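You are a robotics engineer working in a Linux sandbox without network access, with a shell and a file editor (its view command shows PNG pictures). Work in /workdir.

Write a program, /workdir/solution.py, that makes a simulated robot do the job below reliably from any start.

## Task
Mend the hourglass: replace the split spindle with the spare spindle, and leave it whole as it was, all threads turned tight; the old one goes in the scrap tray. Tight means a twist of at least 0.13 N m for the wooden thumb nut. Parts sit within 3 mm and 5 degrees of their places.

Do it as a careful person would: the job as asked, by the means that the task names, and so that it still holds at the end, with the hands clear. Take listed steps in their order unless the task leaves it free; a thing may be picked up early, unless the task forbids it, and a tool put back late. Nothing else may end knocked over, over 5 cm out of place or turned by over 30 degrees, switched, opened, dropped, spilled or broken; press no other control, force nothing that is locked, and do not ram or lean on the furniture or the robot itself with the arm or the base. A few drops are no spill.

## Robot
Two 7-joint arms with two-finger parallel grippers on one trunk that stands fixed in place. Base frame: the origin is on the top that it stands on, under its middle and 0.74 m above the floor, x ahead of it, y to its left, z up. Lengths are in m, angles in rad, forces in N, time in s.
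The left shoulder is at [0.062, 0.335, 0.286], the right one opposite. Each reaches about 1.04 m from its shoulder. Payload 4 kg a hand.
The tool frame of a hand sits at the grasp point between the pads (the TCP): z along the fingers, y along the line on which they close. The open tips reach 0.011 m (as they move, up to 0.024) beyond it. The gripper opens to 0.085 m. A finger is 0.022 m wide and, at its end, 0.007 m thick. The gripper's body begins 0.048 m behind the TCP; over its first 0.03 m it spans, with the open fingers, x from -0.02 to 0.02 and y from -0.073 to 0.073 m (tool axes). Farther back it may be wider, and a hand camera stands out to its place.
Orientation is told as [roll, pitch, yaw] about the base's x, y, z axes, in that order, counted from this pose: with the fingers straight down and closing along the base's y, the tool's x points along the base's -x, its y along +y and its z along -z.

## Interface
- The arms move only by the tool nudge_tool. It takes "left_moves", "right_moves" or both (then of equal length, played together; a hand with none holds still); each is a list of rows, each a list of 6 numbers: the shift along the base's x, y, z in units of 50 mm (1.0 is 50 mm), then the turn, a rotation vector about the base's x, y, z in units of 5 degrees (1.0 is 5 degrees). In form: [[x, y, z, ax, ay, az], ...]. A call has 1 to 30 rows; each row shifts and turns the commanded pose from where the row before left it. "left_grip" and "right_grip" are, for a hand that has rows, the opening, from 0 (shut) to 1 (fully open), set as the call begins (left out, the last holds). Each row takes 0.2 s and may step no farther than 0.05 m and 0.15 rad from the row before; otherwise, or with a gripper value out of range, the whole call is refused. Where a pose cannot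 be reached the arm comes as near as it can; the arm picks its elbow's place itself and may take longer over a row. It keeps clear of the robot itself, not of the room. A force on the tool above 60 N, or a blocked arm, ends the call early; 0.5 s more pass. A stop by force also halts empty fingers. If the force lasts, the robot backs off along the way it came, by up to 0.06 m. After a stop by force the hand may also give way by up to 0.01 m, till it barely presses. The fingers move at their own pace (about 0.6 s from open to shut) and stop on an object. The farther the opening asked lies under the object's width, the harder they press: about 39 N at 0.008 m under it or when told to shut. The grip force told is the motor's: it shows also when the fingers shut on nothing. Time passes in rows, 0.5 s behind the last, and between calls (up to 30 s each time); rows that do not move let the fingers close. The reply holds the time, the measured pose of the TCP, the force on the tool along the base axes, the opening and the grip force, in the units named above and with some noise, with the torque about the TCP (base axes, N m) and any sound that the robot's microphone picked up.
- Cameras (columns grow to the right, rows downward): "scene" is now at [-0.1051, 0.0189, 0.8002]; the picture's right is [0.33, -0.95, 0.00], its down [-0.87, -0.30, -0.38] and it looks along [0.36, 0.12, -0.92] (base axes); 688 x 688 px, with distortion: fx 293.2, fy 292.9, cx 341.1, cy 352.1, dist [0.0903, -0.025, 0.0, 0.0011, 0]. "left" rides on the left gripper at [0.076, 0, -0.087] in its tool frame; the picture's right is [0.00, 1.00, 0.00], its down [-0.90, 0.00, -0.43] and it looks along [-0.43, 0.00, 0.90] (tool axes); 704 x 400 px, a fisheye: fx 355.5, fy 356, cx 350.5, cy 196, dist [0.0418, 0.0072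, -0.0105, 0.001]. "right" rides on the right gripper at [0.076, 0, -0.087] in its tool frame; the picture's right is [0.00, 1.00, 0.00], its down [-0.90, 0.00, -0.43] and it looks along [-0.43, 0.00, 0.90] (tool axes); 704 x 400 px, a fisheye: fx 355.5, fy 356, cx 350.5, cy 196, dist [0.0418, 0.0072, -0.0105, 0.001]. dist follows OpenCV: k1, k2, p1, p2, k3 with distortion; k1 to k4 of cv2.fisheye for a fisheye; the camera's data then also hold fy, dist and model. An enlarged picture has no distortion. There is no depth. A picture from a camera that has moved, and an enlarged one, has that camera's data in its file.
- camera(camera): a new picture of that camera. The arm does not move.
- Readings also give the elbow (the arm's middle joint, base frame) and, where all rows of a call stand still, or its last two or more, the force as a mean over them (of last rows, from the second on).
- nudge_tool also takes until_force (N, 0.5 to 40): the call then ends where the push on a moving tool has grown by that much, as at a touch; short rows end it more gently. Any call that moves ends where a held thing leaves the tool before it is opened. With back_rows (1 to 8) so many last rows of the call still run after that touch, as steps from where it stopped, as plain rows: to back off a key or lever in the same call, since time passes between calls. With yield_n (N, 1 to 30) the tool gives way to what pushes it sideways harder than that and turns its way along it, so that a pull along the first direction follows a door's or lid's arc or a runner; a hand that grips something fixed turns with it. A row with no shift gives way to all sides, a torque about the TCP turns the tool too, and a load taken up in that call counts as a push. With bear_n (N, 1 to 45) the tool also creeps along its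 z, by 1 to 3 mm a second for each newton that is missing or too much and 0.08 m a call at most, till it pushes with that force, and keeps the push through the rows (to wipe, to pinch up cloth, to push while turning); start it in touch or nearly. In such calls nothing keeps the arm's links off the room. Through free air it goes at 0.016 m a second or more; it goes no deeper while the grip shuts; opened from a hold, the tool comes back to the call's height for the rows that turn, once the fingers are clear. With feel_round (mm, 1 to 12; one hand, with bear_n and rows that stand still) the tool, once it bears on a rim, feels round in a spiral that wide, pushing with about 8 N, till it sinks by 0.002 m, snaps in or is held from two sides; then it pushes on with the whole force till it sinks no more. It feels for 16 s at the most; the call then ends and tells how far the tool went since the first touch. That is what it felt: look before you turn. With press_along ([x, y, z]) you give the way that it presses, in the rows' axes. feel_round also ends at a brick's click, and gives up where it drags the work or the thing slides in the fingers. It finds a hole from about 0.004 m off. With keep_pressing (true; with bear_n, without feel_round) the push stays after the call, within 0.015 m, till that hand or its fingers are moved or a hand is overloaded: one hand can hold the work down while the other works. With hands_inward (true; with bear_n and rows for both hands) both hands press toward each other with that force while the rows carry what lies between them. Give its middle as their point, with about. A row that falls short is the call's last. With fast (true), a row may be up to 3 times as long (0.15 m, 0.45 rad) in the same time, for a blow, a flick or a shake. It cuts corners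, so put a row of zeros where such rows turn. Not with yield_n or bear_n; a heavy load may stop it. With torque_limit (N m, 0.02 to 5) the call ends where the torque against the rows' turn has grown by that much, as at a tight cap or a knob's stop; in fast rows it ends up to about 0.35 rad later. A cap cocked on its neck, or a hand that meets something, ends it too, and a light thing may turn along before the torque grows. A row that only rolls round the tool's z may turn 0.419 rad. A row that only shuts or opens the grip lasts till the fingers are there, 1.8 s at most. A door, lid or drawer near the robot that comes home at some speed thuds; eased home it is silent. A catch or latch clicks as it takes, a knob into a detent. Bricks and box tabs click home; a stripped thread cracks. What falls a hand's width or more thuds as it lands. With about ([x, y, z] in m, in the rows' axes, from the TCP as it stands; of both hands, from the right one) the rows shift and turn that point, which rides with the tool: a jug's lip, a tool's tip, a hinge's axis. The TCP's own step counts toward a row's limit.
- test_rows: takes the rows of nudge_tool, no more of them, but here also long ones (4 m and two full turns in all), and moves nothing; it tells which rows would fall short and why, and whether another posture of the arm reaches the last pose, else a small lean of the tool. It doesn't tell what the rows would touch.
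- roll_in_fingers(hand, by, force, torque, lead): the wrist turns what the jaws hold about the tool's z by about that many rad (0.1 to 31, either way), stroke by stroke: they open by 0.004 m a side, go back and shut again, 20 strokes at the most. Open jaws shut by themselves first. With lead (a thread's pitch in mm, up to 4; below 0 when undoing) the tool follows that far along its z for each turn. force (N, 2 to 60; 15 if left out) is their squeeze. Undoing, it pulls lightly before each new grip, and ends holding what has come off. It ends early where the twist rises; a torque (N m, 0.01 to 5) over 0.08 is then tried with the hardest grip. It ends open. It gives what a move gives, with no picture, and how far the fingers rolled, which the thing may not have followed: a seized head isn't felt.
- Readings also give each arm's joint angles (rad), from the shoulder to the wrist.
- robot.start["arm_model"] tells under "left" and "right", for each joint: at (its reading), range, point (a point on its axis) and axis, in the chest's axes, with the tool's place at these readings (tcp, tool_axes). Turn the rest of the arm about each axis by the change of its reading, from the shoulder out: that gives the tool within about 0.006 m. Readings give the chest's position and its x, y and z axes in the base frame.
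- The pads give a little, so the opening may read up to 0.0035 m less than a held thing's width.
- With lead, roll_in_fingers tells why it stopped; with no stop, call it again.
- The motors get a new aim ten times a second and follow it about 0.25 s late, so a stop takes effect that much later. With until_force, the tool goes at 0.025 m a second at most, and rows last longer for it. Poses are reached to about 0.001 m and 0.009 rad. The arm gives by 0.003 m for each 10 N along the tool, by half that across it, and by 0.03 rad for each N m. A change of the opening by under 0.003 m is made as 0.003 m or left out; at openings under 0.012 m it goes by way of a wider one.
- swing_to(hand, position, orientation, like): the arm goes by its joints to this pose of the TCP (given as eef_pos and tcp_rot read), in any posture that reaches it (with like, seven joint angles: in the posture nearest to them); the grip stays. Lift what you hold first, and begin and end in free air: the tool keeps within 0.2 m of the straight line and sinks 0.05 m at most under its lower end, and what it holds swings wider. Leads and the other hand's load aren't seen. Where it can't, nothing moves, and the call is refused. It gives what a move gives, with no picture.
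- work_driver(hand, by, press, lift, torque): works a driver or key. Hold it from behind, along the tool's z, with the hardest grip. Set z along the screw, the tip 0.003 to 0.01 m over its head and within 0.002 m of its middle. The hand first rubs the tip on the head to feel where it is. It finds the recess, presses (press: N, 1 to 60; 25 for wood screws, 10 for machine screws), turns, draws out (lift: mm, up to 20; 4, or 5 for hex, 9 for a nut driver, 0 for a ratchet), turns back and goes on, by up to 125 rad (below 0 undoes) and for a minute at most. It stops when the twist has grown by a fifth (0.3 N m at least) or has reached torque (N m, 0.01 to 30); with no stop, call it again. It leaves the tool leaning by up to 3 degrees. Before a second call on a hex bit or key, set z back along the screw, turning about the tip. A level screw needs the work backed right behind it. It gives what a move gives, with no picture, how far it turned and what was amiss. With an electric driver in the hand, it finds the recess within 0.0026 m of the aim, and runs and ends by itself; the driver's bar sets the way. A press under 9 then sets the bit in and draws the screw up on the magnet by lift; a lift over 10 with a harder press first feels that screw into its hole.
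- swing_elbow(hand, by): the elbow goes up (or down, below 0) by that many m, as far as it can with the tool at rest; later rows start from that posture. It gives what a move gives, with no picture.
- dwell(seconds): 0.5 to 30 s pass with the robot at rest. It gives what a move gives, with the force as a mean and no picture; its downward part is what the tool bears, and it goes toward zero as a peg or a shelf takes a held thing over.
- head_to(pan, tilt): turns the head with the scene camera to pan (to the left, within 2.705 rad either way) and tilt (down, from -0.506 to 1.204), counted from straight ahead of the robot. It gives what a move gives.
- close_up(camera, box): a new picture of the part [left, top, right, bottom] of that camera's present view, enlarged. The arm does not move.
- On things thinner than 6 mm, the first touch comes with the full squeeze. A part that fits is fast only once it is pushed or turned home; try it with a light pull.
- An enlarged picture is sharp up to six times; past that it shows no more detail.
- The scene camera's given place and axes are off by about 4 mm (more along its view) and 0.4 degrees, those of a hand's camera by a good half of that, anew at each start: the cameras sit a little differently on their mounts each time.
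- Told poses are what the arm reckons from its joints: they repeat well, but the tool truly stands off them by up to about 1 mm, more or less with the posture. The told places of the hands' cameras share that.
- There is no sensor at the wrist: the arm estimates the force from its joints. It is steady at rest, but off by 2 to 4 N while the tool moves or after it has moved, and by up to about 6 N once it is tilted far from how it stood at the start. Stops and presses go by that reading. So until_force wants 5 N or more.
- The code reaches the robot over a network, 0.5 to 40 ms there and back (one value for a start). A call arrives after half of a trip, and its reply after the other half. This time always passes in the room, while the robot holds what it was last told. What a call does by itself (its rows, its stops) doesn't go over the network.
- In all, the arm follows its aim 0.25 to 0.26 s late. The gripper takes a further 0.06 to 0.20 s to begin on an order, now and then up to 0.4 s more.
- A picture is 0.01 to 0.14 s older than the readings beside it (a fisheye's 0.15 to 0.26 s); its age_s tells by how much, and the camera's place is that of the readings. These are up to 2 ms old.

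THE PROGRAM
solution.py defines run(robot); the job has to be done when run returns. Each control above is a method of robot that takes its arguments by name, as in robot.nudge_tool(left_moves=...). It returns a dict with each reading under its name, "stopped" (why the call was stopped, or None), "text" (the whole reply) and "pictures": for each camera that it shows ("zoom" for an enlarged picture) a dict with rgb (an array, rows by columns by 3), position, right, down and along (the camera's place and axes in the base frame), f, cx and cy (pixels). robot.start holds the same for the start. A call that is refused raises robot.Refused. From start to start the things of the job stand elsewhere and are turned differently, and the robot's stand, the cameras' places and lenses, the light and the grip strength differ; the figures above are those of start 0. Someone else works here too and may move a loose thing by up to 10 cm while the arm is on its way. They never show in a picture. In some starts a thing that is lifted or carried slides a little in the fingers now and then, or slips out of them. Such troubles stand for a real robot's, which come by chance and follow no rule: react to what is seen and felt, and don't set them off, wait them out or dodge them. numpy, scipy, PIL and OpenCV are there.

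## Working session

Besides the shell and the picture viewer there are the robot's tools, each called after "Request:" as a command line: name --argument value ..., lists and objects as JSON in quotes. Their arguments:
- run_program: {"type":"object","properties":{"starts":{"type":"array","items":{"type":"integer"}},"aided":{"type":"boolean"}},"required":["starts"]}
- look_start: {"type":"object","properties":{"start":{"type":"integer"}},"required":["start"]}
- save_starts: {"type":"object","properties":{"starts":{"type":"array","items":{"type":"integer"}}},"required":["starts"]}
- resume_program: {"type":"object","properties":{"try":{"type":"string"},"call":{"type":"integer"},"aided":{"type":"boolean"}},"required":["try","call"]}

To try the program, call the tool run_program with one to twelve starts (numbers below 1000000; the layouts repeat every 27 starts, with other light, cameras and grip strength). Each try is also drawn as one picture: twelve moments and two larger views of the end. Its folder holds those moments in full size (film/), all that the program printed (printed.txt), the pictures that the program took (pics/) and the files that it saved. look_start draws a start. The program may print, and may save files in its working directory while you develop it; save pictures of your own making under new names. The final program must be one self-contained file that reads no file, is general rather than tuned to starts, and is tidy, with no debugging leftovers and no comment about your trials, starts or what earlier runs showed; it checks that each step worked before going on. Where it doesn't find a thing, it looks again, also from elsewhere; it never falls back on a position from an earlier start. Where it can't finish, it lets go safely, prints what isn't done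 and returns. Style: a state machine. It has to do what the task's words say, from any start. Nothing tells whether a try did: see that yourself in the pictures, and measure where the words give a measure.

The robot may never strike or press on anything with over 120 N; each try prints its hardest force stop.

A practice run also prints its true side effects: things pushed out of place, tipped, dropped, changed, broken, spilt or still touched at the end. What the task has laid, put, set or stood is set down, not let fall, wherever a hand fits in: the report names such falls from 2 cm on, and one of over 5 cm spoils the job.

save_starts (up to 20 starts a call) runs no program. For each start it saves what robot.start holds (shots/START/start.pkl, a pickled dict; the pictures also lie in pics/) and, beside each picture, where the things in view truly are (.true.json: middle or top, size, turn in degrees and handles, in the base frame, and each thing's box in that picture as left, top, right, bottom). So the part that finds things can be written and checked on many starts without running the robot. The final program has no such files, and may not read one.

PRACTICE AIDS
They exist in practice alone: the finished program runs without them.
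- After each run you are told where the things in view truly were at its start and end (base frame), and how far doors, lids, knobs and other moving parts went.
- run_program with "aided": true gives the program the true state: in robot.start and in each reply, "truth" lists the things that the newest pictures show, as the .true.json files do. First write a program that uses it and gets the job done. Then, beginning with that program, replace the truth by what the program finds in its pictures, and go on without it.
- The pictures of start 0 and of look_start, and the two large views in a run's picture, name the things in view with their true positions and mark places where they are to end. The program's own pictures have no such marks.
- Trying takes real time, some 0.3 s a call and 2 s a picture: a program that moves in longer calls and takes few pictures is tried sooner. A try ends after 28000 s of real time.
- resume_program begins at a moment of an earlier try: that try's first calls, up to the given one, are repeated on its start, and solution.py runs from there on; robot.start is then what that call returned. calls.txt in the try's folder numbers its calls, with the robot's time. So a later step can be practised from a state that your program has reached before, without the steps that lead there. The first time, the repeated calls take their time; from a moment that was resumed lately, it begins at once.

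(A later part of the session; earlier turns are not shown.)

View /workdir/pics/a.png

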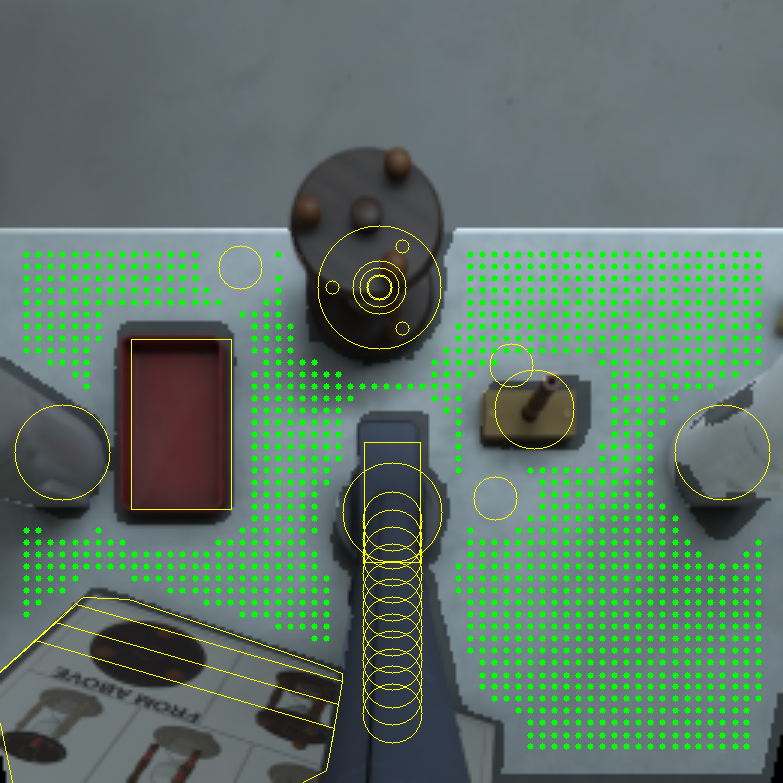

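```bash
cd /workdir && ls && wc -l src/*.py
```

```text
__pycache__
allmock.sh
build.sh
dbg.py
dev.py
e1.py
e2.py
e3.py
e7.py
e8.py
e9.py
ed.py
exp_force.py
exp_self.py
exp_torque.py
gaps.py
k.py
ld.py
lg.sh
lib0.py
mock.py
mont.py
mounts.pkl
nuts.py
pics
rolls.py
runs
scenes.py
sh.py
shots
solution.py
src
src_v1
src_v2
src_v3
src_v4
src_v5
start0
survey.py
t.py
t1.py
t10.py
t11.py
t12.py
t13.py
t2.py
t20.py
t21.py
t22.py
t23.py
t24.py
t25.py
t26.py
t27.py
t3.py
t4.py
t5.py
t6.py
t7.py
t8.py
t9.py
t9b.py
tight.py
v1.py
v2.py
v3.py
v4.py
v5.py
v6.py
v7.py
v8.py
v9.py
w1.py
   59 src/a_head.py
  110 src/b_view.py
  145 src/c_find.py
  166 src/d_fit.py
  250 src/e_space.py
  268 src/f_plan.py
  231 src/g_arm.py
  697 src/h_job.py
 1926 total
```

```bash
cd /workdir && cat src/a_head.py src/b_view.py src/c_find.py
```

```text
"""Mends the hourglass: swaps its split spindle for the spare and screws it together again.

One hand steadies the hourglass by a spindle while the other turns the thumb nuts. Nuts and top wait on bare spots
of the table while the split spindle is laid in the scrap tray and the spare is slipped on its rod. Every thing is
found in the head's pictures and measured with the camera of the hand that is about to take it.

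The file goes from pictures (View, find_..., fit_...) over room to move (Bench, plan_...) and one arm's moves (Arm)
to the state machine (Job).
"""

import enum
import itertools

import cv2
import numpy as np
from scipy.spatial.transform import Rotation

TAU = 2 * np.pi
UP = np.array([0.0, 0.0, 1.0])
SIDE = {"left": 1, "right": -1}

# The sizes of the things, and heights over the table (m).
ROD_CIRCLE = 0.047
ROD_TOP = 0.171
PLATE_RADIUS = 0.0622
PLATE_TOP = 0.162
PLATE_THICKNESS = 0.015
NUT_MIDDLE = 0.173
SPINDLE_TOP = 0.147
SPARE_TOP = 0.128
TRAY_SIZE = (0.17, 0.10, 0.03)
SPINDLE_LENGTH = 0.12
THREAD_PITCH = 0.0008
THREAD_TURNS = 6.2


def wrap(angle, period=TAU):
    return (angle + period / 2) % period - period / 2


def heading(angle):
    return np.array([np.cos(angle), np.sin(angle), 0.0])


def bearing(vector):
    return np.arctan2(vector[1], vector[0])


def at(place, z):
    return np.array([place[0], place[1], z])


def turn(vector):
    return Rotation.from_rotvec(vector).as_matrix()


def rod_places(pose, z):
    """The three rods of an hourglass whose pose is (x, y, bearing of the first rod)."""
    return [at(pose, z) + ROD_CIRCLE * heading(pose[2] + k * TAU / 3) for k in range(3)]


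# ---------------------------------------------------------------- pictures

WHITE = 248                 # an overexposed pixel


class View:
    """An enlarged, undistorted picture with its camera. mount corrects the camera's told place."""

    def __init__(self, picture, mount=np.zeros(6)):
        self.rgb = cv2.GaussianBlur(picture["rgb"].astype(np.float32), (0, 0), 1.0)
        self.told_place = np.array(picture["position"], float)
        self.told_axes = Rotation.from_matrix(
            np.array([picture["right"], picture["down"], picture["along"]], float).T).as_matrix()
        self.focal = picture["f"]
        self.centre = np.array([picture["cx"], picture["cy"]])
        self.correct(mount)

    def correct(self, mount):
        self.place = self.told_place + self.told_axes @ mount[:3]
        self.axes = self.told_axes @ turn(mount[3:])

    def project(self, points):
        local = (np.asarray(points) - self.place) @ self.axes
        return self.centre + self.focal * local[..., :2] / np.maximum(local[..., 2:], 1e-3)

    def on_level(self, pixels, z):
        """Where the rays through these pixels meet the level z."""
        flat = (np.asarray(pixels, float) - self.centre) / self.focal
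        rays = np.concatenate([flat, np.ones_like(flat[..., :1])], -1) @ self.axes.T
        return self.place + rays * (z - self.place[2]) / np.minimum(rays[..., 2:], -1e-3)

    def shows(self, pixels):
        height, width = self.rgb.shape[:2]
        return ((pixels > 1) & (pixels < [width - 2, height - 2])).all(-1)

    def sample(self, pixels, image=None):
        pixels = np.asarray(pixels, np.float32)
        return cv2.remap(self.rgb if image is None else image, pixels[..., 0], pixels[..., 1],
                         cv2.INTER_LINEAR, borderMode=cv2.BORDER_REPLICATE)


class Chart:
    """A square grid in the base frame, onto which a picture is laid at a chosen level."""

    def __init__(self, middle, half, step):
        self.step = step
        self.origin = np.array(middle[:2]) - half
        ticks = np.arange(int(2 * half / step) + 1) * step
        self.xy = self.origin + np.stack(np.meshgrid(ticks, ticks, indexing="ij"), -1)

    def lay(self, view, z, image=None):
        pixels = view.project(np.dstack([self.xy, np.full(self.xy.shape[:2], z)]))
        return view.sample(pixels, image) * (view.shows(pixels) if np.ndim(image) == 2
                                             else view.shows(pixels)[..., None])

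    def mean(self, values, radius, inner=0.0):
        """The mean of values over a disc or ring round each cell."""
        reach = int(radius / self.step) + 1
        distance = np.hypot(*np.mgrid[-reach:reach + 1, -reach:reach + 1]) * self.step
        kernel = ((distance <= radius) & (distance >= inner)).astype(np.float32)
        return cv2.filter2D(values.astype(np.float32), -1, kernel / kernel.sum())

    def shifted(self, values, offset):
        """What lies at this offset from each cell."""
        move = np.float32([[1, 0, -offset[1] / self.step], [0, 1, -offset[0] / self.step]])
        return cv2.warpAffine(values, move, values.shape[1::-1])

    def peak(self, values):
        cell = np.unravel_index(np.argmax(values), values.shape)
        return self.xy[cell], cell

    def nearest_peak(self, values, near):
        """The best place and its value, where values count the less the farther they lie from a place."""
        values = values - np.linalg.norm(self.xy - near[:2], axis=2)
        place, cell = self.peak(values)
        return place, values[cell]


def tints(rgb, grey):
    """Red over green, green over blue and brightness, as logarithms, against the table's colour."""
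    level = np.log((rgb + 6) / (grey + 6))
    return level[..., 0] - level[..., 1], level[..., 1] - level[..., 2], level[..., 1]


def ramp(values, low, high):
    return np.clip((values - low) / (high - low), 0, 1).astype(np.float32)


def cherry(rgb, grey):
    """How much each pixel looks like the orange wood of the nuts and the sound spindles."""
    red, yellow, _ = tints(rgb, grey)
    return ramp(red, 0.15, 0.4) * ramp(yellow, 0.15, 0.45)


def brass(rgb, grey):
    red, yellow, _ = tints(rgb, grey)
    return ramp(yellow - red, 0.3, 0.6) * ramp(yellow, 0.4, 0.7)


def table_colour(view, middle=(0.08, 0.0), half=0.22):
    """The commonest colour on the table's level round a place."""
    colours = Chart(middle, half, 0.006).lay(view, 0.0).reshape(-1, 3)
    colours = colours[colours.min(1) > 20]
    levels = np.log(colours)
    features = np.column_stack([levels[:, 0] - levels[:, 1], levels[:, 1] - levels[:, 2], levels[:, 1] / 4])
    probes = features[::max(1, len(features) // 200)]
    near = np.linalg.norm(features[None] - probes[:, None], axis=2) < 0.05
    return np.median(colours[near[np.argmax(near.sum(1))]], axis=0)


def nut_marks(view, grey, chart, foot):
    """How well each cell looks like the place of a nut that stands at this height."""
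    wood = chart.lay(view, foot + 0.013, cherry(view.rgb, grey))
    return chart.mean(wood, 0.0095) - chart.mean(wood, 0.018, 0.013)


def rod_marks(view, grey, chart):
    """How well each cell looks like the place of a bare rod's end."""
    metal = brass(view.rgb, grey)
    shaft = np.mean([chart.lay(view, ROD_TOP - depth, metal) for depth in (0.002, 0.007)], axis=0)
    return chart.mean(shaft, 0.0025) - chart.mean(shaft, 0.009, 0.006) \
        - 0.5 * chart.mean(chart.lay(view, ROD_TOP + 0.01, metal), 0.0025)


def find_hourglass(view, grey, guess, half, step, nuts=(0, 1, 2)):
    """The pose of the hourglass from these nuts and the other rods' ends, and how well they show (0 to 1)."""
    chart = Chart(guess, half, step)
    nut_map, rod_map = nut_marks(view, grey, chart, PLATE_TOP), rod_marks(view, grey, chart)
    best = (0.0, np.array(guess))
    for angle in guess[2] + np.radians(np.arange(-60, 60, 2.0)):
        three = np.array([chart.shifted(nut_map if k in nuts else rod_map, rod)
                          for k, rod in enumerate(rod_places((0, 0, angle), 0))])
        score = np.sqrt(np.maximum(three.min(0), 0) * np.maximum(three.mean(0), 0))
        place, cell = chart.peak(score)
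        if score[cell] > best[0]:
            best = (score[cell], np.array([*place, angle]))
    return best[1], best[0]


def oblong(length, width, angle, step):
    """A turned rectangle as an averaging kernel."""
    reach = int(np.hypot(length, width) / 2 / step) + 1
    x, y = np.mgrid[-reach:reach + 1, -reach:reach + 1] * step
    along, across = x * np.cos(angle) + y * np.sin(angle), y * np.cos(angle) - x * np.sin(angle)
    kernel = ramp(length / 2 - abs(along), -step / 2, step / 2) * ramp(width / 2 - abs(across), -step / 2, step / 2)
    return kernel / kernel.sum()


def find_tray(view, grey, middle, half):
    """The tray's pose (x, y, bearing of its length) and the share of it that shows."""
    red, yellow, _ = tints(view.rgb, grey)
    chart = Chart(middle, half, 0.003)
    paint = chart.lay(view, TRAY_SIZE[2], ramp(red - yellow, 0.25, 0.4))
    best = (0.0, None)
    for angle in np.radians(np.arange(0, 180, 3)):
        score = cv2.filter2D(paint, -1, oblong(*TRAY_SIZE[:2], angle, chart.step), borderType=cv2.BORDER_CONSTANT)
        _, cell = chart.peak(score)
        if score[cell] > best[0]:
            best = (score[cell], np.array([*chart.xy[score > 0.995 * score[cell]].mean(0), angle]))
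    return best[1], best[0]


def find_spare(view, grey, middle, half, step):
    """Where an upright cherry spindle stands in a yellow block, and how well that shows."""
    red, yellow, bright = tints(view.rgb, grey)
    chart = Chart(middle, half, step)
    block = ramp(yellow - red, 0.04, 0.12) * ramp(yellow, 0.18, 0.28) * ramp(bright, -0.6, -0.3)
    wood = ramp(red, 0.15, 0.3) * ramp(yellow, 0.08, 0.2) * ramp(red - yellow, -0.12, -0.04) \
        * ramp(yellow - red, -0.45, -0.3)
    heights = np.linspace(0.03, SPARE_TOP - 0.004, 12)
    shaft = np.mean([chart.lay(view, z, wood) for z in heights], axis=0)
    slim = chart.mean(shaft, 0.004) - chart.mean(shaft, 0.016, 0.011)
    score = np.maximum(slim, 0) * np.sqrt(np.clip(chart.mean(chart.lay(view, 0.02, block), 0.04), 0, 0.3) / 0.3)
    place, cell = chart.peak(score)
    return place, score[cell]


def find_printed_sheets(view, grey):
    """Outlines, on the table's level, of the printed sheets that stand about."""
    light, pale = view.rgb[..., 1], min(1.15 * grey[1], WHITE)
    paper = cv2.morphologyEx(light, cv2.MORPH_CLOSE, np.ones((9, 9), np.uint8))
    red, yellow, _ = tints(cv2.dilate(view.rgb, np.ones((9, 9), np.uint8)), grey)
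    marks = ((paper > pale) & (light < 0.8 * paper) & (np.hypot(red, yellow) < 0.17)).astype(np.uint8)
    dense = cv2.blur(marks.astype(np.float32), (61, 61)) > 0.025
    count, labels = cv2.connectedComponents(cv2.dilate(dense.astype(np.uint8), np.ones((25, 25), np.uint8)))
    sheets = []
    for label in range(1, count):
        rows, columns = np.nonzero((labels == label) & (marks > 0))
        if len(rows) > 300:
            printed = np.zeros_like(marks)
            cv2.fillConvexPoly(printed, cv2.convexHull(np.column_stack([columns, rows])), 1)
            near = cv2.distanceTransform(1 - printed, cv2.DIST_L2, 3) < 60
            _, patches = cv2.connectedComponents((near & (light > pale)).astype(np.uint8))
            same_sheet = np.setdiff1d(patches[printed > 0], [0])
            rows, columns = np.nonzero(np.isin(patches, same_sheet) | (printed > 0))
            hull = cv2.convexHull(np.column_stack([columns, rows]))[:, 0]
            sheets.append(view.on_level(hull, 0.0)[:, :2])
    return sheets


def find_bare_table(view, grey, chart):
    """For each cell of the chart, how far the bare table reaches round it."""
    red, yellow, bright = tints(cv2.GaussianBlur(view.rgb, (0, 0), 1.2), grey)
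    steep = np.hypot(*np.gradient(bright)) > 0.035
    plain = (np.hypot(red, yellow) < 0.07) & (bright > -0.8) & (bright < 0.3) & ~steep & (view.rgb.min(2) < WHITE)
    bare = (chart.lay(view, 0.0, plain.astype(np.float32)) > 0.5).astype(np.uint8)
    count, labels, stats, _ = cv2.connectedComponentsWithStats(1 - bare)
    bare[(stats[:, cv2.CC_STAT_AREA] * chart.step ** 2 < 0.008 ** 2)[labels]] = 1
    level = chart.lay(view, 0.0, bright)
    rise = chart.shifted(level, (0.006, 0)) - chart.shifted(level, (-0.006, 0))
    table_edges = abs(np.median(rise, axis=1)) > 0.1
    bare[table_edges] = 0
    count, labels = cv2.connectedComponents(cv2.erode(bare, np.ones((3, 3), np.uint8)), connectivity=4)
    under_robot = labels[np.linalg.norm(chart.xy, axis=2) < 0.13]
    keep = [label for label in range(1, count) if (under_robot == label).sum() * chart.step ** 2 > 0.03 ** 2]
    table = np.pad(np.isin(labels, keep), 1).astype(np.uint8)
    return cv2.distanceTransform(table, cv2.DIST_L2, 5)[1:-1, 1:-1] * chart.step


def find_split(view, grey, pose):
    """Which spindle is the grey one, and by how much the next is warmer in colour."""
    red, _, _ = tints(view.rgb, grey)
    rim = np.array([0.0058 * heading(angle) for angle in np.arange(24) * TAU / 24])
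    warmth = [np.median(view.sample(view.project(head + rim)[None], red)) for head in rod_places(pose, SPINDLE_TOP)]
    return int(np.argmin(warmth)), np.diff(np.sort(warmth))[0]


def find_lying_top(view, grey, near, glass):
    """Where a dark brown disc of the top's size lies on the table, and how well that shows."""
    red, _, _ = tints(view.rgb, grey)
    chart = Chart(near, 0.2, 0.002)
    wood = chart.lay(view, PLATE_THICKNESS, ramp(red, 0.04, 0.12) * ramp(-red, -0.6, -0.45))
    score = chart.mean(wood, PLATE_RADIUS - 0.004) - chart.mean(wood, PLATE_RADIUS + 0.014, PLATE_RADIUS + 0.006)
    score[np.linalg.norm(chart.xy - glass[:2], axis=2) < 1.8 * PLATE_RADIUS] = -1
    return chart.nearest_peak(score, near)


def find_lying_nut(view, grey, near, others):
    """Where a nut stands on the table, and how well that shows. others lists (place, radius, height) to leave out."""
    chart = Chart(near, 0.3, 0.0015)
    score = nut_marks(view, grey, chart, 0.0)
    for place, radius, height in others:
        for shadow in view.on_level(view.project([at(place, z) for z in np.linspace(0, height, 8)]), 0.013):
            score[np.linalg.norm(chart.xy - shadow[:2], axis=2) < radius] = -1
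    return chart.nearest_peak(score, near)


def tray_filling(view, grey, tray):
    """The share of the tray's floor that something covers."""
    red, yellow, _ = tints(view.rgb, grey)
    chart = Chart(tray, 0.1, 0.002)
    other = chart.lay(view, 0.01, ramp(yellow - red, -0.3, -0.2))
    return cv2.filter2D(other, -1, oblong(0.14, 0.08, tray[2], chart.step))[50, 50]
```

```bash
cd /workdir && cat src/d_fit.py src/e_space.py
```

```text
# ---------------------------------------------------------------- outlines

class Shape:
    """Points all over a convex turned part, from (radius, height) pairs.

    With stem, the first pair is no end of the part: it only tells which way the part goes on.
    """

    def __init__(self, *profile, stem=False):
        self.points = np.array([at(radius * heading(a), z) for radius, z in profile for a in np.arange(72) * TAU / 72])
        self.stem = 72 * stem

    def outline(self, view, origin):
        """The points that lie on the part's outline in a view, and the outward normals there."""
        normals = np.array([heading(a)[:2] for a in np.arange(48) * TAU / 48])
        chosen = np.argmax(view.project(origin + self.points) @ normals.T, axis=0)
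        return self.points[chosen[chosen >= self.stem]], normals[chosen >= self.stem]


NUT = Shape((0.0083, 0.0), (0.0104, 0.004), (0.0109, 0.008), (0.01085, 0.012), (0.0105, 0.015), (0.009, 0.018),
            (0.0065, 0.02), (0.002, 0.0215))
KNOB = Shape((0.01285, 0.006), (0.0129, 0.009), (0.0133, 0.012), (0.009, 0.014), (0.004, 0.0155))
PLATE = Shape((0.0622, -0.008), (0.0619, -0.0052), (0.0582, 0.0))
COUNTERSINK = Shape((0.0038, 0.0))
BORE = Shape((0.0028, -0.001))
ROD_END = Shape((0.0025, -0.012), (0.0025, -0.0013), (0.0017, -0.0005), stem=True)
SPINDLE_HEAD = Shape((0.0075, 0.0))
SPINDLE_FOOT = Shape((0.0075, 0.02), (0.0075, 0.0), stem=True)


def edge_strength(view, pixels, normals):
    """How plainly a colour edge runs across each normal (0 to 1)."""
    down, right = np.gradient(np.sqrt(cv2.GaussianBlur(view.rgb, (0, 0), 1.5) + 10), axis=(0, 1))
    products = np.dstack([(right * right).sum(2), (right * down).sum(2), (down * down).sum(2)])
    xx, xy, yy = np.moveaxis(view.sample(pixels, products), -1, 0)
    across = xx * normals[:, 0] ** 2 + 2 * xy * normals[:, 0] * normals[:, 1] + yy * normals[:, 1] ** 2
    return ramp(np.sqrt(abs(across)) - np.sqrt(abs(xx + yy - across)), 0.01, 0.16) * view.shows(pixels)


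def edges_near(view, pixels, normals, reach):
    """The strongest colour edge within reach along each normal: its offset and its strength."""
    offsets = np.arange(-reach - 1, reach + 1.01, 0.5)
    sideways = normals[:, ::-1] * [1, -1]
    colours = np.mean([view.sample(pixels[:, None] + shift * sideways[:, None] + offsets[:, None] * normals[:, None])
                       for shift in (-1.5, 0, 1.5)], axis=0)
    slope = np.linalg.norm(np.gradient(np.sqrt(colours + 10), 0.5, axis=1), axis=2)
    best = 2 + np.argmax((slope * (1 - 0.5 * (offsets / (reach + 1)) ** 2))[:, 2:-2], axis=1)
    before, peak, after = (slope[np.arange(len(best)), best + k] for k in (-1, 0, 1))
    between = np.clip(0.5 * (before - after) / np.minimum(before - 2 * peak + after, -1e-6), -1, 1)
    crest = (peak >= before) & (peak >= after) & view.shows(pixels)
    return offsets[best] + 0.5 * between, ramp(peak, 0.04, 0.2) * crest


def adjust(misses, steps, weights, scale):
    """Robust Gauss-Newton steps on parameters that count in units of their spread and are drawn toward zero."""
    for _ in range(4):
        miss = misses(steps)
        slopes = np.array([(misses(steps + change) - miss) * 100 for change in np.eye(len(steps)) / 100])
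        pull = slopes * weights / (1 + (miss / scale) ** 2)
        steps = steps - np.linalg.solve(pull @ slopes.T + np.eye(len(steps)), pull @ miss + steps)
    return steps


def fit_outlines(sights, guess, spread, start=None):
    """Adjusts parameters until the parts' outlines lie on edges in the pictures.

    sights(parameters) lists (view, shape, its origin); spread tells how far each parameter may be off the guess.
    Returns the parameters and, for each part, the share of its outline that lies on an edge.
    """
    def misses(steps):
        return [(view.project(origin + points) * normals).sum(1) - edge
                for (view, _, origin), (points, normals, edge, _) in zip(sights(guess + steps * spread), marks)]

    guess, spread = np.array(guess, float), np.array(spread, float)
    steps = np.zeros(len(guess)) if start is None else (start - guess) / spread
    for reach in (5, 3.5, 2.5, 2.5):
        marks = []
        for view, shape, origin in sights(guess + steps * spread):
            points, normals = shape.outline(view, origin)
            pixels = view.project(origin + points)
            offsets, weights = edges_near(view, pixels, normals, reach)
            marks.append((points, normals, (pixels * normals).sum(1) + offsets, weights))
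        weights = np.concatenate([mark[3] for mark in marks])
        steps = adjust(lambda steps: np.concatenate(misses(steps)), steps, (weights / 2.5) ** 2, 0.35 * reach)
    shares = [np.mean((abs(miss) < 2) & (mark[3] > 0.2)) for miss, mark in zip(misses(steps), marks)]
    return guess + steps * spread, np.array(shares)


def match_outlines(view, parts, guess, spans):
    """Searches a grid of parameters, this far round a guess, for the best outlines, and then fits them.

    parts(parameters) lists (shape, its origin).
    """
    guess, spans = np.array(guess, float), np.array(spans, float)
    outlines = [shape.outline(view, origin) for shape, origin in parts(guess)]

    def pixels(values):
        return np.vstack([view.project(origin + points) for (_, origin), (points, _) in zip(parts(values), outlines)])

    slopes = np.array([(pixels(guess + change) - pixels(guess - change)) / 2 for change in np.diag(spans)])
    counts = np.clip(np.linalg.norm(slopes, axis=2).max(1) / 2.5, 1, 14 if len(guess) > 2 else 60).astype(int)
    grid = np.array(list(itertools.product(*[np.linspace(-1, 1, 2 * count + 1) for count in counts])))
    strength = edge_strength(view, pixels(guess) + np.tensordot(grid, slopes, 1), np.vstack([n for _, n in outlines]))
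    best = guess + spans * grid[np.argmax(strength.mean(1) * (1 - 0.1 * (grid ** 2).mean(1)))]
    return fit_outlines(lambda values: [(view, *part) for part in parts(values)], best, spans)


def rod_parts(pose, nuts):
    """What shows on each rod: its bare end or its nut. nuts maps rods to the heights of their nuts' feet."""
    return [(NUT, at(rod, nuts[k])) if k in nuts else (ROD_END, rod) for k, rod in enumerate(rod_places(pose, ROD_TOP))]


def top_parts(pose, z):
    return [(PLATE, at(pose, z)), (KNOB, at(pose, z))]


def hole_parts(pose, z):
    return [(shape, hole) for hole in rod_places(pose, z) for shape in (COUNTERSINK, BORE)]


def head_parts(place):
    """The upper end of the spare in its block."""
    return [(shape, at(place, SPARE_TOP)) for shape in (SPINDLE_HEAD, COUNTERSINK, BORE)]


def fit_heights(view, pose):
    """How high each nut stands over the top, and the share of its outline that shows."""
    def sights(values):
        nuts = [(NUT, rod + height * UP) for rod, height in zip(rod_places(values, PLATE_TOP), values[3:])]
        return [(view, *part) for part in nuts + top_parts(values, PLATE_TOP)]

    values, shares = fit_outlines(sights, [*pose, 0, 0, 0], [0.003, 0.003, 0.05, 0.004, 0.004, 0.004])
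    return values[3:], shares[:3]


def fit_mount(views, grey, pose):
    """The hourglass's pose and the camera's mount, from views of the nuts from several sides.

    Also returns the share of the outlines that lie on edges.
    """
    def parts(pose):
        return rod_parts(pose, dict.fromkeys(range(3), PLATE_TOP)) + top_parts(pose, PLATE_TOP)

    def mounted(values):
        for view in views:
            view.correct(values[3:])
        return views

    def misses(steps):
        values = guess + steps * spread
        nuts = rod_places(values, NUT_MIDDLE)
        return np.ravel([view.project(nuts) - mark for view, mark in zip(mounted(values), marks)])

    spread = np.array([0.005, 0.005, 0.05, 0.002, 0.002, 0.003, 0.004, 0.004, 0.004])
    guess, marks = np.r_[pose, np.zeros(6)], []
    for view in mounted(guess):
        rough, _ = find_hourglass(view, grey, pose, 0.08, 0.001)
        places = [match_outlines(view, lambda place: [(NUT, at(place, PLATE_TOP))], rod[:2], [0.007] * 2)[0]
                  for rod in rod_places(rough, 0)]
        marks.append(view.project([at(place, NUT_MIDDLE) for place in places]))
    steps = adjust(misses, adjust(misses, np.zeros(9), 0.4, 30), 0.4, 3)
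    values, shares = fit_outlines(lambda values: [(view, *part) for view in mounted(values) for part in parts(values)],
                                  guess, spread, guess + steps * spread)
    return values[:3], values[3:], shares.mean()


# ---------------------------------------------------------------- room to move
# A pose is [x, y, z, lean about x, lean about y, roll]; roll is the bearing of the hand's camera.

UPPER_ARM, FOREARM, HAND_LENGTH = 0.4208, 0.3144, 0.3095
LOWEST_JOINTS = np.array([-2.9, -2.1, -1.0, 0.2, -2.6, 0.1, -2.86])
HIGHEST_JOINTS = np.array([2.9, 2.1, 1.0, 2.48, 2.6, 1.98, 2.86])
TRAVEL_HEIGHT = 0.35
WALLS = (-0.32, 0.56)       # a wall may stand behind either long edge of the table


def shoulder(hand):
    return np.array([0.06, 0.33 * SIDE[hand], 0.2857])


def upright(place, z, roll):
    return np.array([place[0], place[1], z, 0.0, 0.0, roll])


def leaning(place, toward, lean, roll):
    """A pose with the wrist leaning out toward a bearing."""
    return np.array([*place, -lean * np.sin(toward), lean * np.cos(toward), roll])


def raised(pose, z):
    return np.array([*pose[:2], z, *pose[3:]])


def moved(pose, shift=(0, 0, 0), roll=0.0):
    return pose + [*shift, 0, 0, roll]


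def tool_axes(poses):
    poses = np.asarray(poses)
    return turn(poses[..., 3:] * [1, 1, 0]) @ turn(poses[..., 3:] * [0, 0, 1]) @ np.diag([1.0, -1.0, -1.0])


def middle_roll(hand, place):
    """The roll that leaves the wrist midway between its stops."""
    return bearing(np.asarray(place[:2]) - shoulder(hand)[:2])


def within_stops(hand, place, roll):
    return middle_roll(hand, place) + wrap(roll - middle_roll(hand, place))


def between(start, end, step, angle_step):
    """Evenly spaced poses after start, up to end."""
    change = end - start
    turned = np.linalg.norm(change[3:5]) + abs(change[5])
    count = max(1, int(np.ceil(max(np.linalg.norm(change[:3]) / step, turned / angle_step) - 1e-6)))
    return start + change * np.arange(1, count + 1)[:, None] / count


def along(corners):
    return np.vstack([corners[0]] + [between(a, b, 0.02, 0.15) for a, b in zip(corners, corners[1:])])


def posture(hand, poses):
    """Joint angles, with the elbow straight up, and the elbow's place for each pose."""
    side, axes = SIDE[hand], tool_axes(poses)
    reach = poses[:, :3] - HAND_LENGTH * axes[:, :, 2] - shoulder(hand)
    bend = np.arccos(np.clip(((reach ** 2).sum(1) - UPPER_ARM ** 2 - FOREARM ** 2) / (2 * UPPER_ARM * FOREARM), -1, 1))
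    swing = np.arctan2(reach[:, 1], reach[:, 0])
    lift = np.arctan2(np.hypot(reach[:, 0], reach[:, 1]), reach[:, 2]) \
        - np.arctan2(FOREARM * np.sin(bend), UPPER_ARM + FOREARM * np.cos(bend))
    forearm = Rotation.from_euler("ZY", np.column_stack([swing, lift + bend])).as_matrix()
    wrist = forearm.transpose(0, 2, 1) @ axes @ np.diag([-1.0, -1.0, 1.0])
    joints = np.column_stack([-side * swing, lift, 0 * lift, bend, side * np.arctan2(wrist[:, 1, 2], wrist[:, 0, 2]),
                              np.arccos(np.clip(wrist[:, 2, 2], -1, 1)),
                              side * np.arctan2(wrist[:, 2, 1], -wrist[:, 2, 0])])
    outward = np.column_stack([np.sin(lift) * np.cos(swing), np.sin(lift) * np.sin(swing), np.cos(lift)])
    return joints, shoulder(hand) + UPPER_ARM * outward


def hand_balls(gap):
    """Balls (x, y, z, radius) in the tool frame that cover a hand, with some margin."""
    balls = [(0, 0, z, 0.055) for z in (-0.14, -0.18, -0.22, -0.26, -0.31)]
    balls += [(0, 0, -0.1, 0.048), (0.078, 0, -0.098, 0.036), (0.05, 0, -0.11, 0.03)]
    for side in (-1, 1):
        balls += [(x, side * (gap / 2 + 0.0035), z, 0.006) for x in (-0.007, 0.007) for z in (0.019, 0.009)]
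        balls += [(0, side * (gap / 2 + 0.006), -0.006, 0.013), (0, side * (gap / 2 + 0.017), -0.032, 0.02),
                  (0, side * (0.03 + gap / 5), -0.064, 0.027)]
    return np.array(balls)


def arm_balls(hand, poses, gap, load=()):
    """For each pose, the middles of balls that cover the arm and what it holds; and their radii."""
    _, elbows = posture(hand, poses)
    axes, balls = tool_axes(poses), np.vstack([hand_balls(gap), np.reshape(load, (-1, 4))])
    wrists = poses[:, :3] - HAND_LENGTH * axes[:, :, 2]
    shares = np.linspace(0, 1, 8)[:, None]
    links = [start[:, None] + shares * (elbows - start)[:, None] for start in (wrists, 0 * wrists + shoulder(hand))]
    middles = poses[:, None, :3] + balls[:, :3] @ axes.transpose(0, 2, 1)
    return np.concatenate([middles] + links, axis=1), np.r_[balls[:, 3], np.full(16, 0.055)]


def guarded_balls(hand, pose):
    """Balls that the other arm has to stay out of: the robot wants more room round the column and the shoulder."""
    (middles,), radii = arm_balls(hand, pose[None], 0.04)
    column = np.linspace(at(shoulder(hand), 0), shoulder(hand), 8)[:-1]
    bulge = middles[-8:-5] + 0.02 * heading(bearing(middles[-16] - shoulder(hand)) + SIDE[hand] * TAU / 4)
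    upper_arm = [0.072, 0.072, 0.072, 0.063, 0.055, 0.055, 0.055, 0.055]
    return np.vstack([middles, column, bulge]), np.r_[radii[:-8], upper_arm, np.full(10, 0.072)]


def distance_to(corners, points):
    """How far points lie outside a convex outline; below zero inside it."""
    sides = np.roll(corners, -1, axis=0) - corners
    offsets = points[..., None, :] - corners
    shares = np.clip((offsets * sides).sum(-1) / np.maximum((sides ** 2).sum(-1), 1e-12), 0, 1)
    distance = np.linalg.norm(offsets - shares[..., None] * sides, axis=-1).min(-1)
    cross = sides[:, 0] * offsets[..., 1] - sides[:, 1] * offsets[..., 0]
    return np.where((cross > 0).all(-1) | (cross < 0).all(-1), -distance, distance)


def rectangle(pose, length, width):
    return np.array([(at(pose, 0) + a * length / 2 * heading(pose[2]) + b * width / 2 * heading(pose[2] + TAU / 4))[:2]
                     for a, b in ((1, 1), (-1, 1), (-1, -1), (1, -1))])


class Bench:
    """The table's bare places and all that stands on it, as upright prisms."""

    def __init__(self):
        self.chart = Chart((0.12, 0.0), 0.39, 0.003)
        self.bare = np.zeros(self.chart.xy.shape[:2])
        self.prisms = {}
        self.caution = 0.0          # further room to be left round the robot's own parts
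        self.put("post bracket", rectangle((0.01, 0, 0), 0.12, 0.056), 0.0, 0.125)
        self.put("post foot", (0, 0), 0.05, 0.06)
        for k, z in enumerate(np.arange(0.12, 0.8, 0.06)):
            self.put(f"post {k}", (-0.29 * (z - 0.09), 0), 0.03, z + 0.06, z)
        for hand in SIDE:
            self.put(f"column {hand}", shoulder(hand)[:2], 0.048, 0.3)
        for k, x in enumerate(WALLS):
            self.put(f"wall {k}", rectangle((x + np.sign(x), 0, 0), 2, 4), 0.0, 2.0)

    def put(self, name, corners, radius, high, low=-1.0):
        self.prisms[name] = (np.reshape(corners, (-1, 2)), radius, low, high)

    def remove(self, prefix):
        self.prisms = {name: prism for name, prism in self.prisms.items() if not name.startswith(prefix)}

    def put_sheet(self, name, corners, facing):
        """A standing card, which slopes away from its long edge that faces a place."""
        corners = cv2.convexHull(corners.astype(np.float32))[:, 0]
        rough = cv2.approxPolyDP(corners, 0.012, True)[:, 0]
        sides = np.roll(rough, -1, axis=0) - rough
        inward = sides[:, ::-1] * [-1, 1]
        inward *= np.sign((inward * (rough.mean(0) - rough)).sum(1, keepdims=True))
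        toward = rough.mean(0) - facing[:2]
        front = np.argmax(inward @ toward)
        back = bearing(inward[front])
        for k, low in enumerate((0.0, 0.07, 0.14, 0.21)):
            middle = at(rough[front], 0) + (0.985 + low / 3) * heading(back)
            area, part = cv2.intersectConvexConvex(corners, rectangle((*middle[:2], back), 2, 3).astype(np.float32))
            if area > 0:
                self.put(f"{name} {k}", part.astype(float), 0.0, low + 0.07)

    def put_hourglass(self, pose, with_top=True):
        self.remove("hourglass")
        self.put("hourglass base", pose[:2], PLATE_RADIUS, 0.028)
        for k, (radius, low, high) in enumerate([(0.027, 0, 0.06), (0.02, 0, 0.07), (0.012, 0, 0.15),
                                                 (0.02, 0.104, 0.15), (0.027, 0.114, 0.15)]):
            self.put(f"hourglass glass {k}", pose[:2], radius, high, low)
        for k, rod in enumerate(rod_places(pose, 0)):
            self.put(f"hourglass rod {k}", rod[:2], 0.0075, ROD_TOP + 0.013 * with_top)
        if with_top:
            self.put("hourglass top", pose[:2], PLATE_RADIUS, PLATE_TOP, SPINDLE_TOP)
            self.put("hourglass knob", pose[:2], 0.013, PLATE_TOP + 0.016, PLATE_TOP)

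    def gaps(self, hand, poses, gap, other=None, load=(), ignore=()):
        """For each pose, the least room round the arm; -1 where it is out of reach.

        other is the pose of the other hand.
        """
        poses = np.atleast_2d(poses)
        joints, _ = posture(hand, poses)
        middles, radii = arm_balls(hand, poses, gap, load)
        leeway = np.minimum(joints - LOWEST_JOINTS, HIGHEST_JOINTS - joints).min(1)
        least = np.where(leeway > 3 * self.caution, 1.0, -1.0)
        for name, (corners, radius, low, high) in self.prisms.items():
            if name.startswith(tuple(ignore)):
                continue
            some = slice(-16) if name == f"column {hand}" else slice(None)
            radius += max(self.caution, 0) * name.startswith(("post", "column"))
            aside = distance_to(corners, middles[:, some, :2]) - radius
            above = np.maximum(middles[:, some, 2] - high, low - middles[:, some, 2])
            away = np.hypot(np.maximum(aside, 0), np.maximum(above, 0)) + np.minimum(np.maximum(aside, above), 0)
            least = np.minimum(least, (away - radii[some]).min(1))
        if other is not None:
            other_middles, other_radii = guarded_balls(other_hand(hand), other)
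            apart = np.linalg.norm(middles[:, :, None] - other_middles, axis=-1) - radii[:, None] - other_radii
            least = np.minimum(least, apart.min((1, 2)) - self.caution)
        return least

    def room(self, hand, corners, gap, **details):
        """The least room along a path through these poses."""
        poses = along(corners)
        joints, _ = posture(hand, poses)
        if len(poses) > 1 and abs(np.diff(joints, axis=0)).max() > 1.0:
            return -1.0
        return self.gaps(hand, poses, gap, **details).min()

    def route(self, hand, start, end, height, gap, **details):
        """Poses at this height that lead from over start to over end, straight or round the post; None if none do."""
        start, end = raised(start, height), raised(end, height)
        places = ((0.13, 0), (0.2, 0), (0.08, 0.15 * SIDE[hand]))
        rolls = ((start[5] + end[5]) / 2, within_stops(hand, (0.15, 0), 0.0))
        for detour in [[]] + [[upright(place, height, roll)] for place in places for roll in rolls]:
            if self.room(hand, [start, *detour, end], gap, **details) > 0:
                return [start, *detour, end]
        return None

    def roll_range(self, hand, place, z, gap, **details):
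        """The widest span of rolls through which an upright hand can turn at a place; if wide, with room to spare."""
        rolls = middle_roll(hand, place) + np.linspace(-2.65, 2.65, 29)
        gaps = self.gaps(hand, [upright(place, z, roll) for roll in rolls], gap, **details)
        for margin in (0.008, 0.0):
            changes = np.flatnonzero(np.diff(np.r_[False, gaps > margin, False])).reshape(-1, 2)
            first, past = max(changes, key=lambda span: span[1] - span[0], default=(14, 15))
            if past - first > 12:
                break
        return rolls[first], rolls[past - 1]

    def grip_at(self, hand, place, z, gap, roll, **details):
        """The roomiest upright pose at a place, as near this roll as may be, and its room."""
        poses = np.array([upright(place, z, each) for each in middle_roll(hand, place) + np.linspace(-2.5, 2.5, 15)])
        gaps = np.minimum(self.gaps(hand, poses, gap, **details), 0.02)
        best = np.argmax(gaps - 0.001 * abs(poses[:, 5] - roll))
        return poses[best], gaps[best]

    def spots(self, radius, near, ignore=None):
        """Bare places with room for a thing of this radius: near ones first, and those behind the post last."""
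        places = self.chart.xy[::4, ::4][self.bare[::4, ::4] > radius]
        for name, (corners, size, low, _) in self.prisms.items():
            if low < 0.03 and name != ignore:
                places = places[distance_to(corners, places) - size > radius]
        return places[np.argsort(np.linalg.norm(places - near[:2], axis=1) + 2 * np.maximum(0.05 - places[:, 0], 0))]


def other_hand(hand):
    return "left" if hand == "right" else "right"


def rest_pose(hand):
    place = (0.33, 0.4 * SIDE[hand])
    return upright(place, 0.45, within_stops(hand, place, -1.55 * SIDE[hand]))
```

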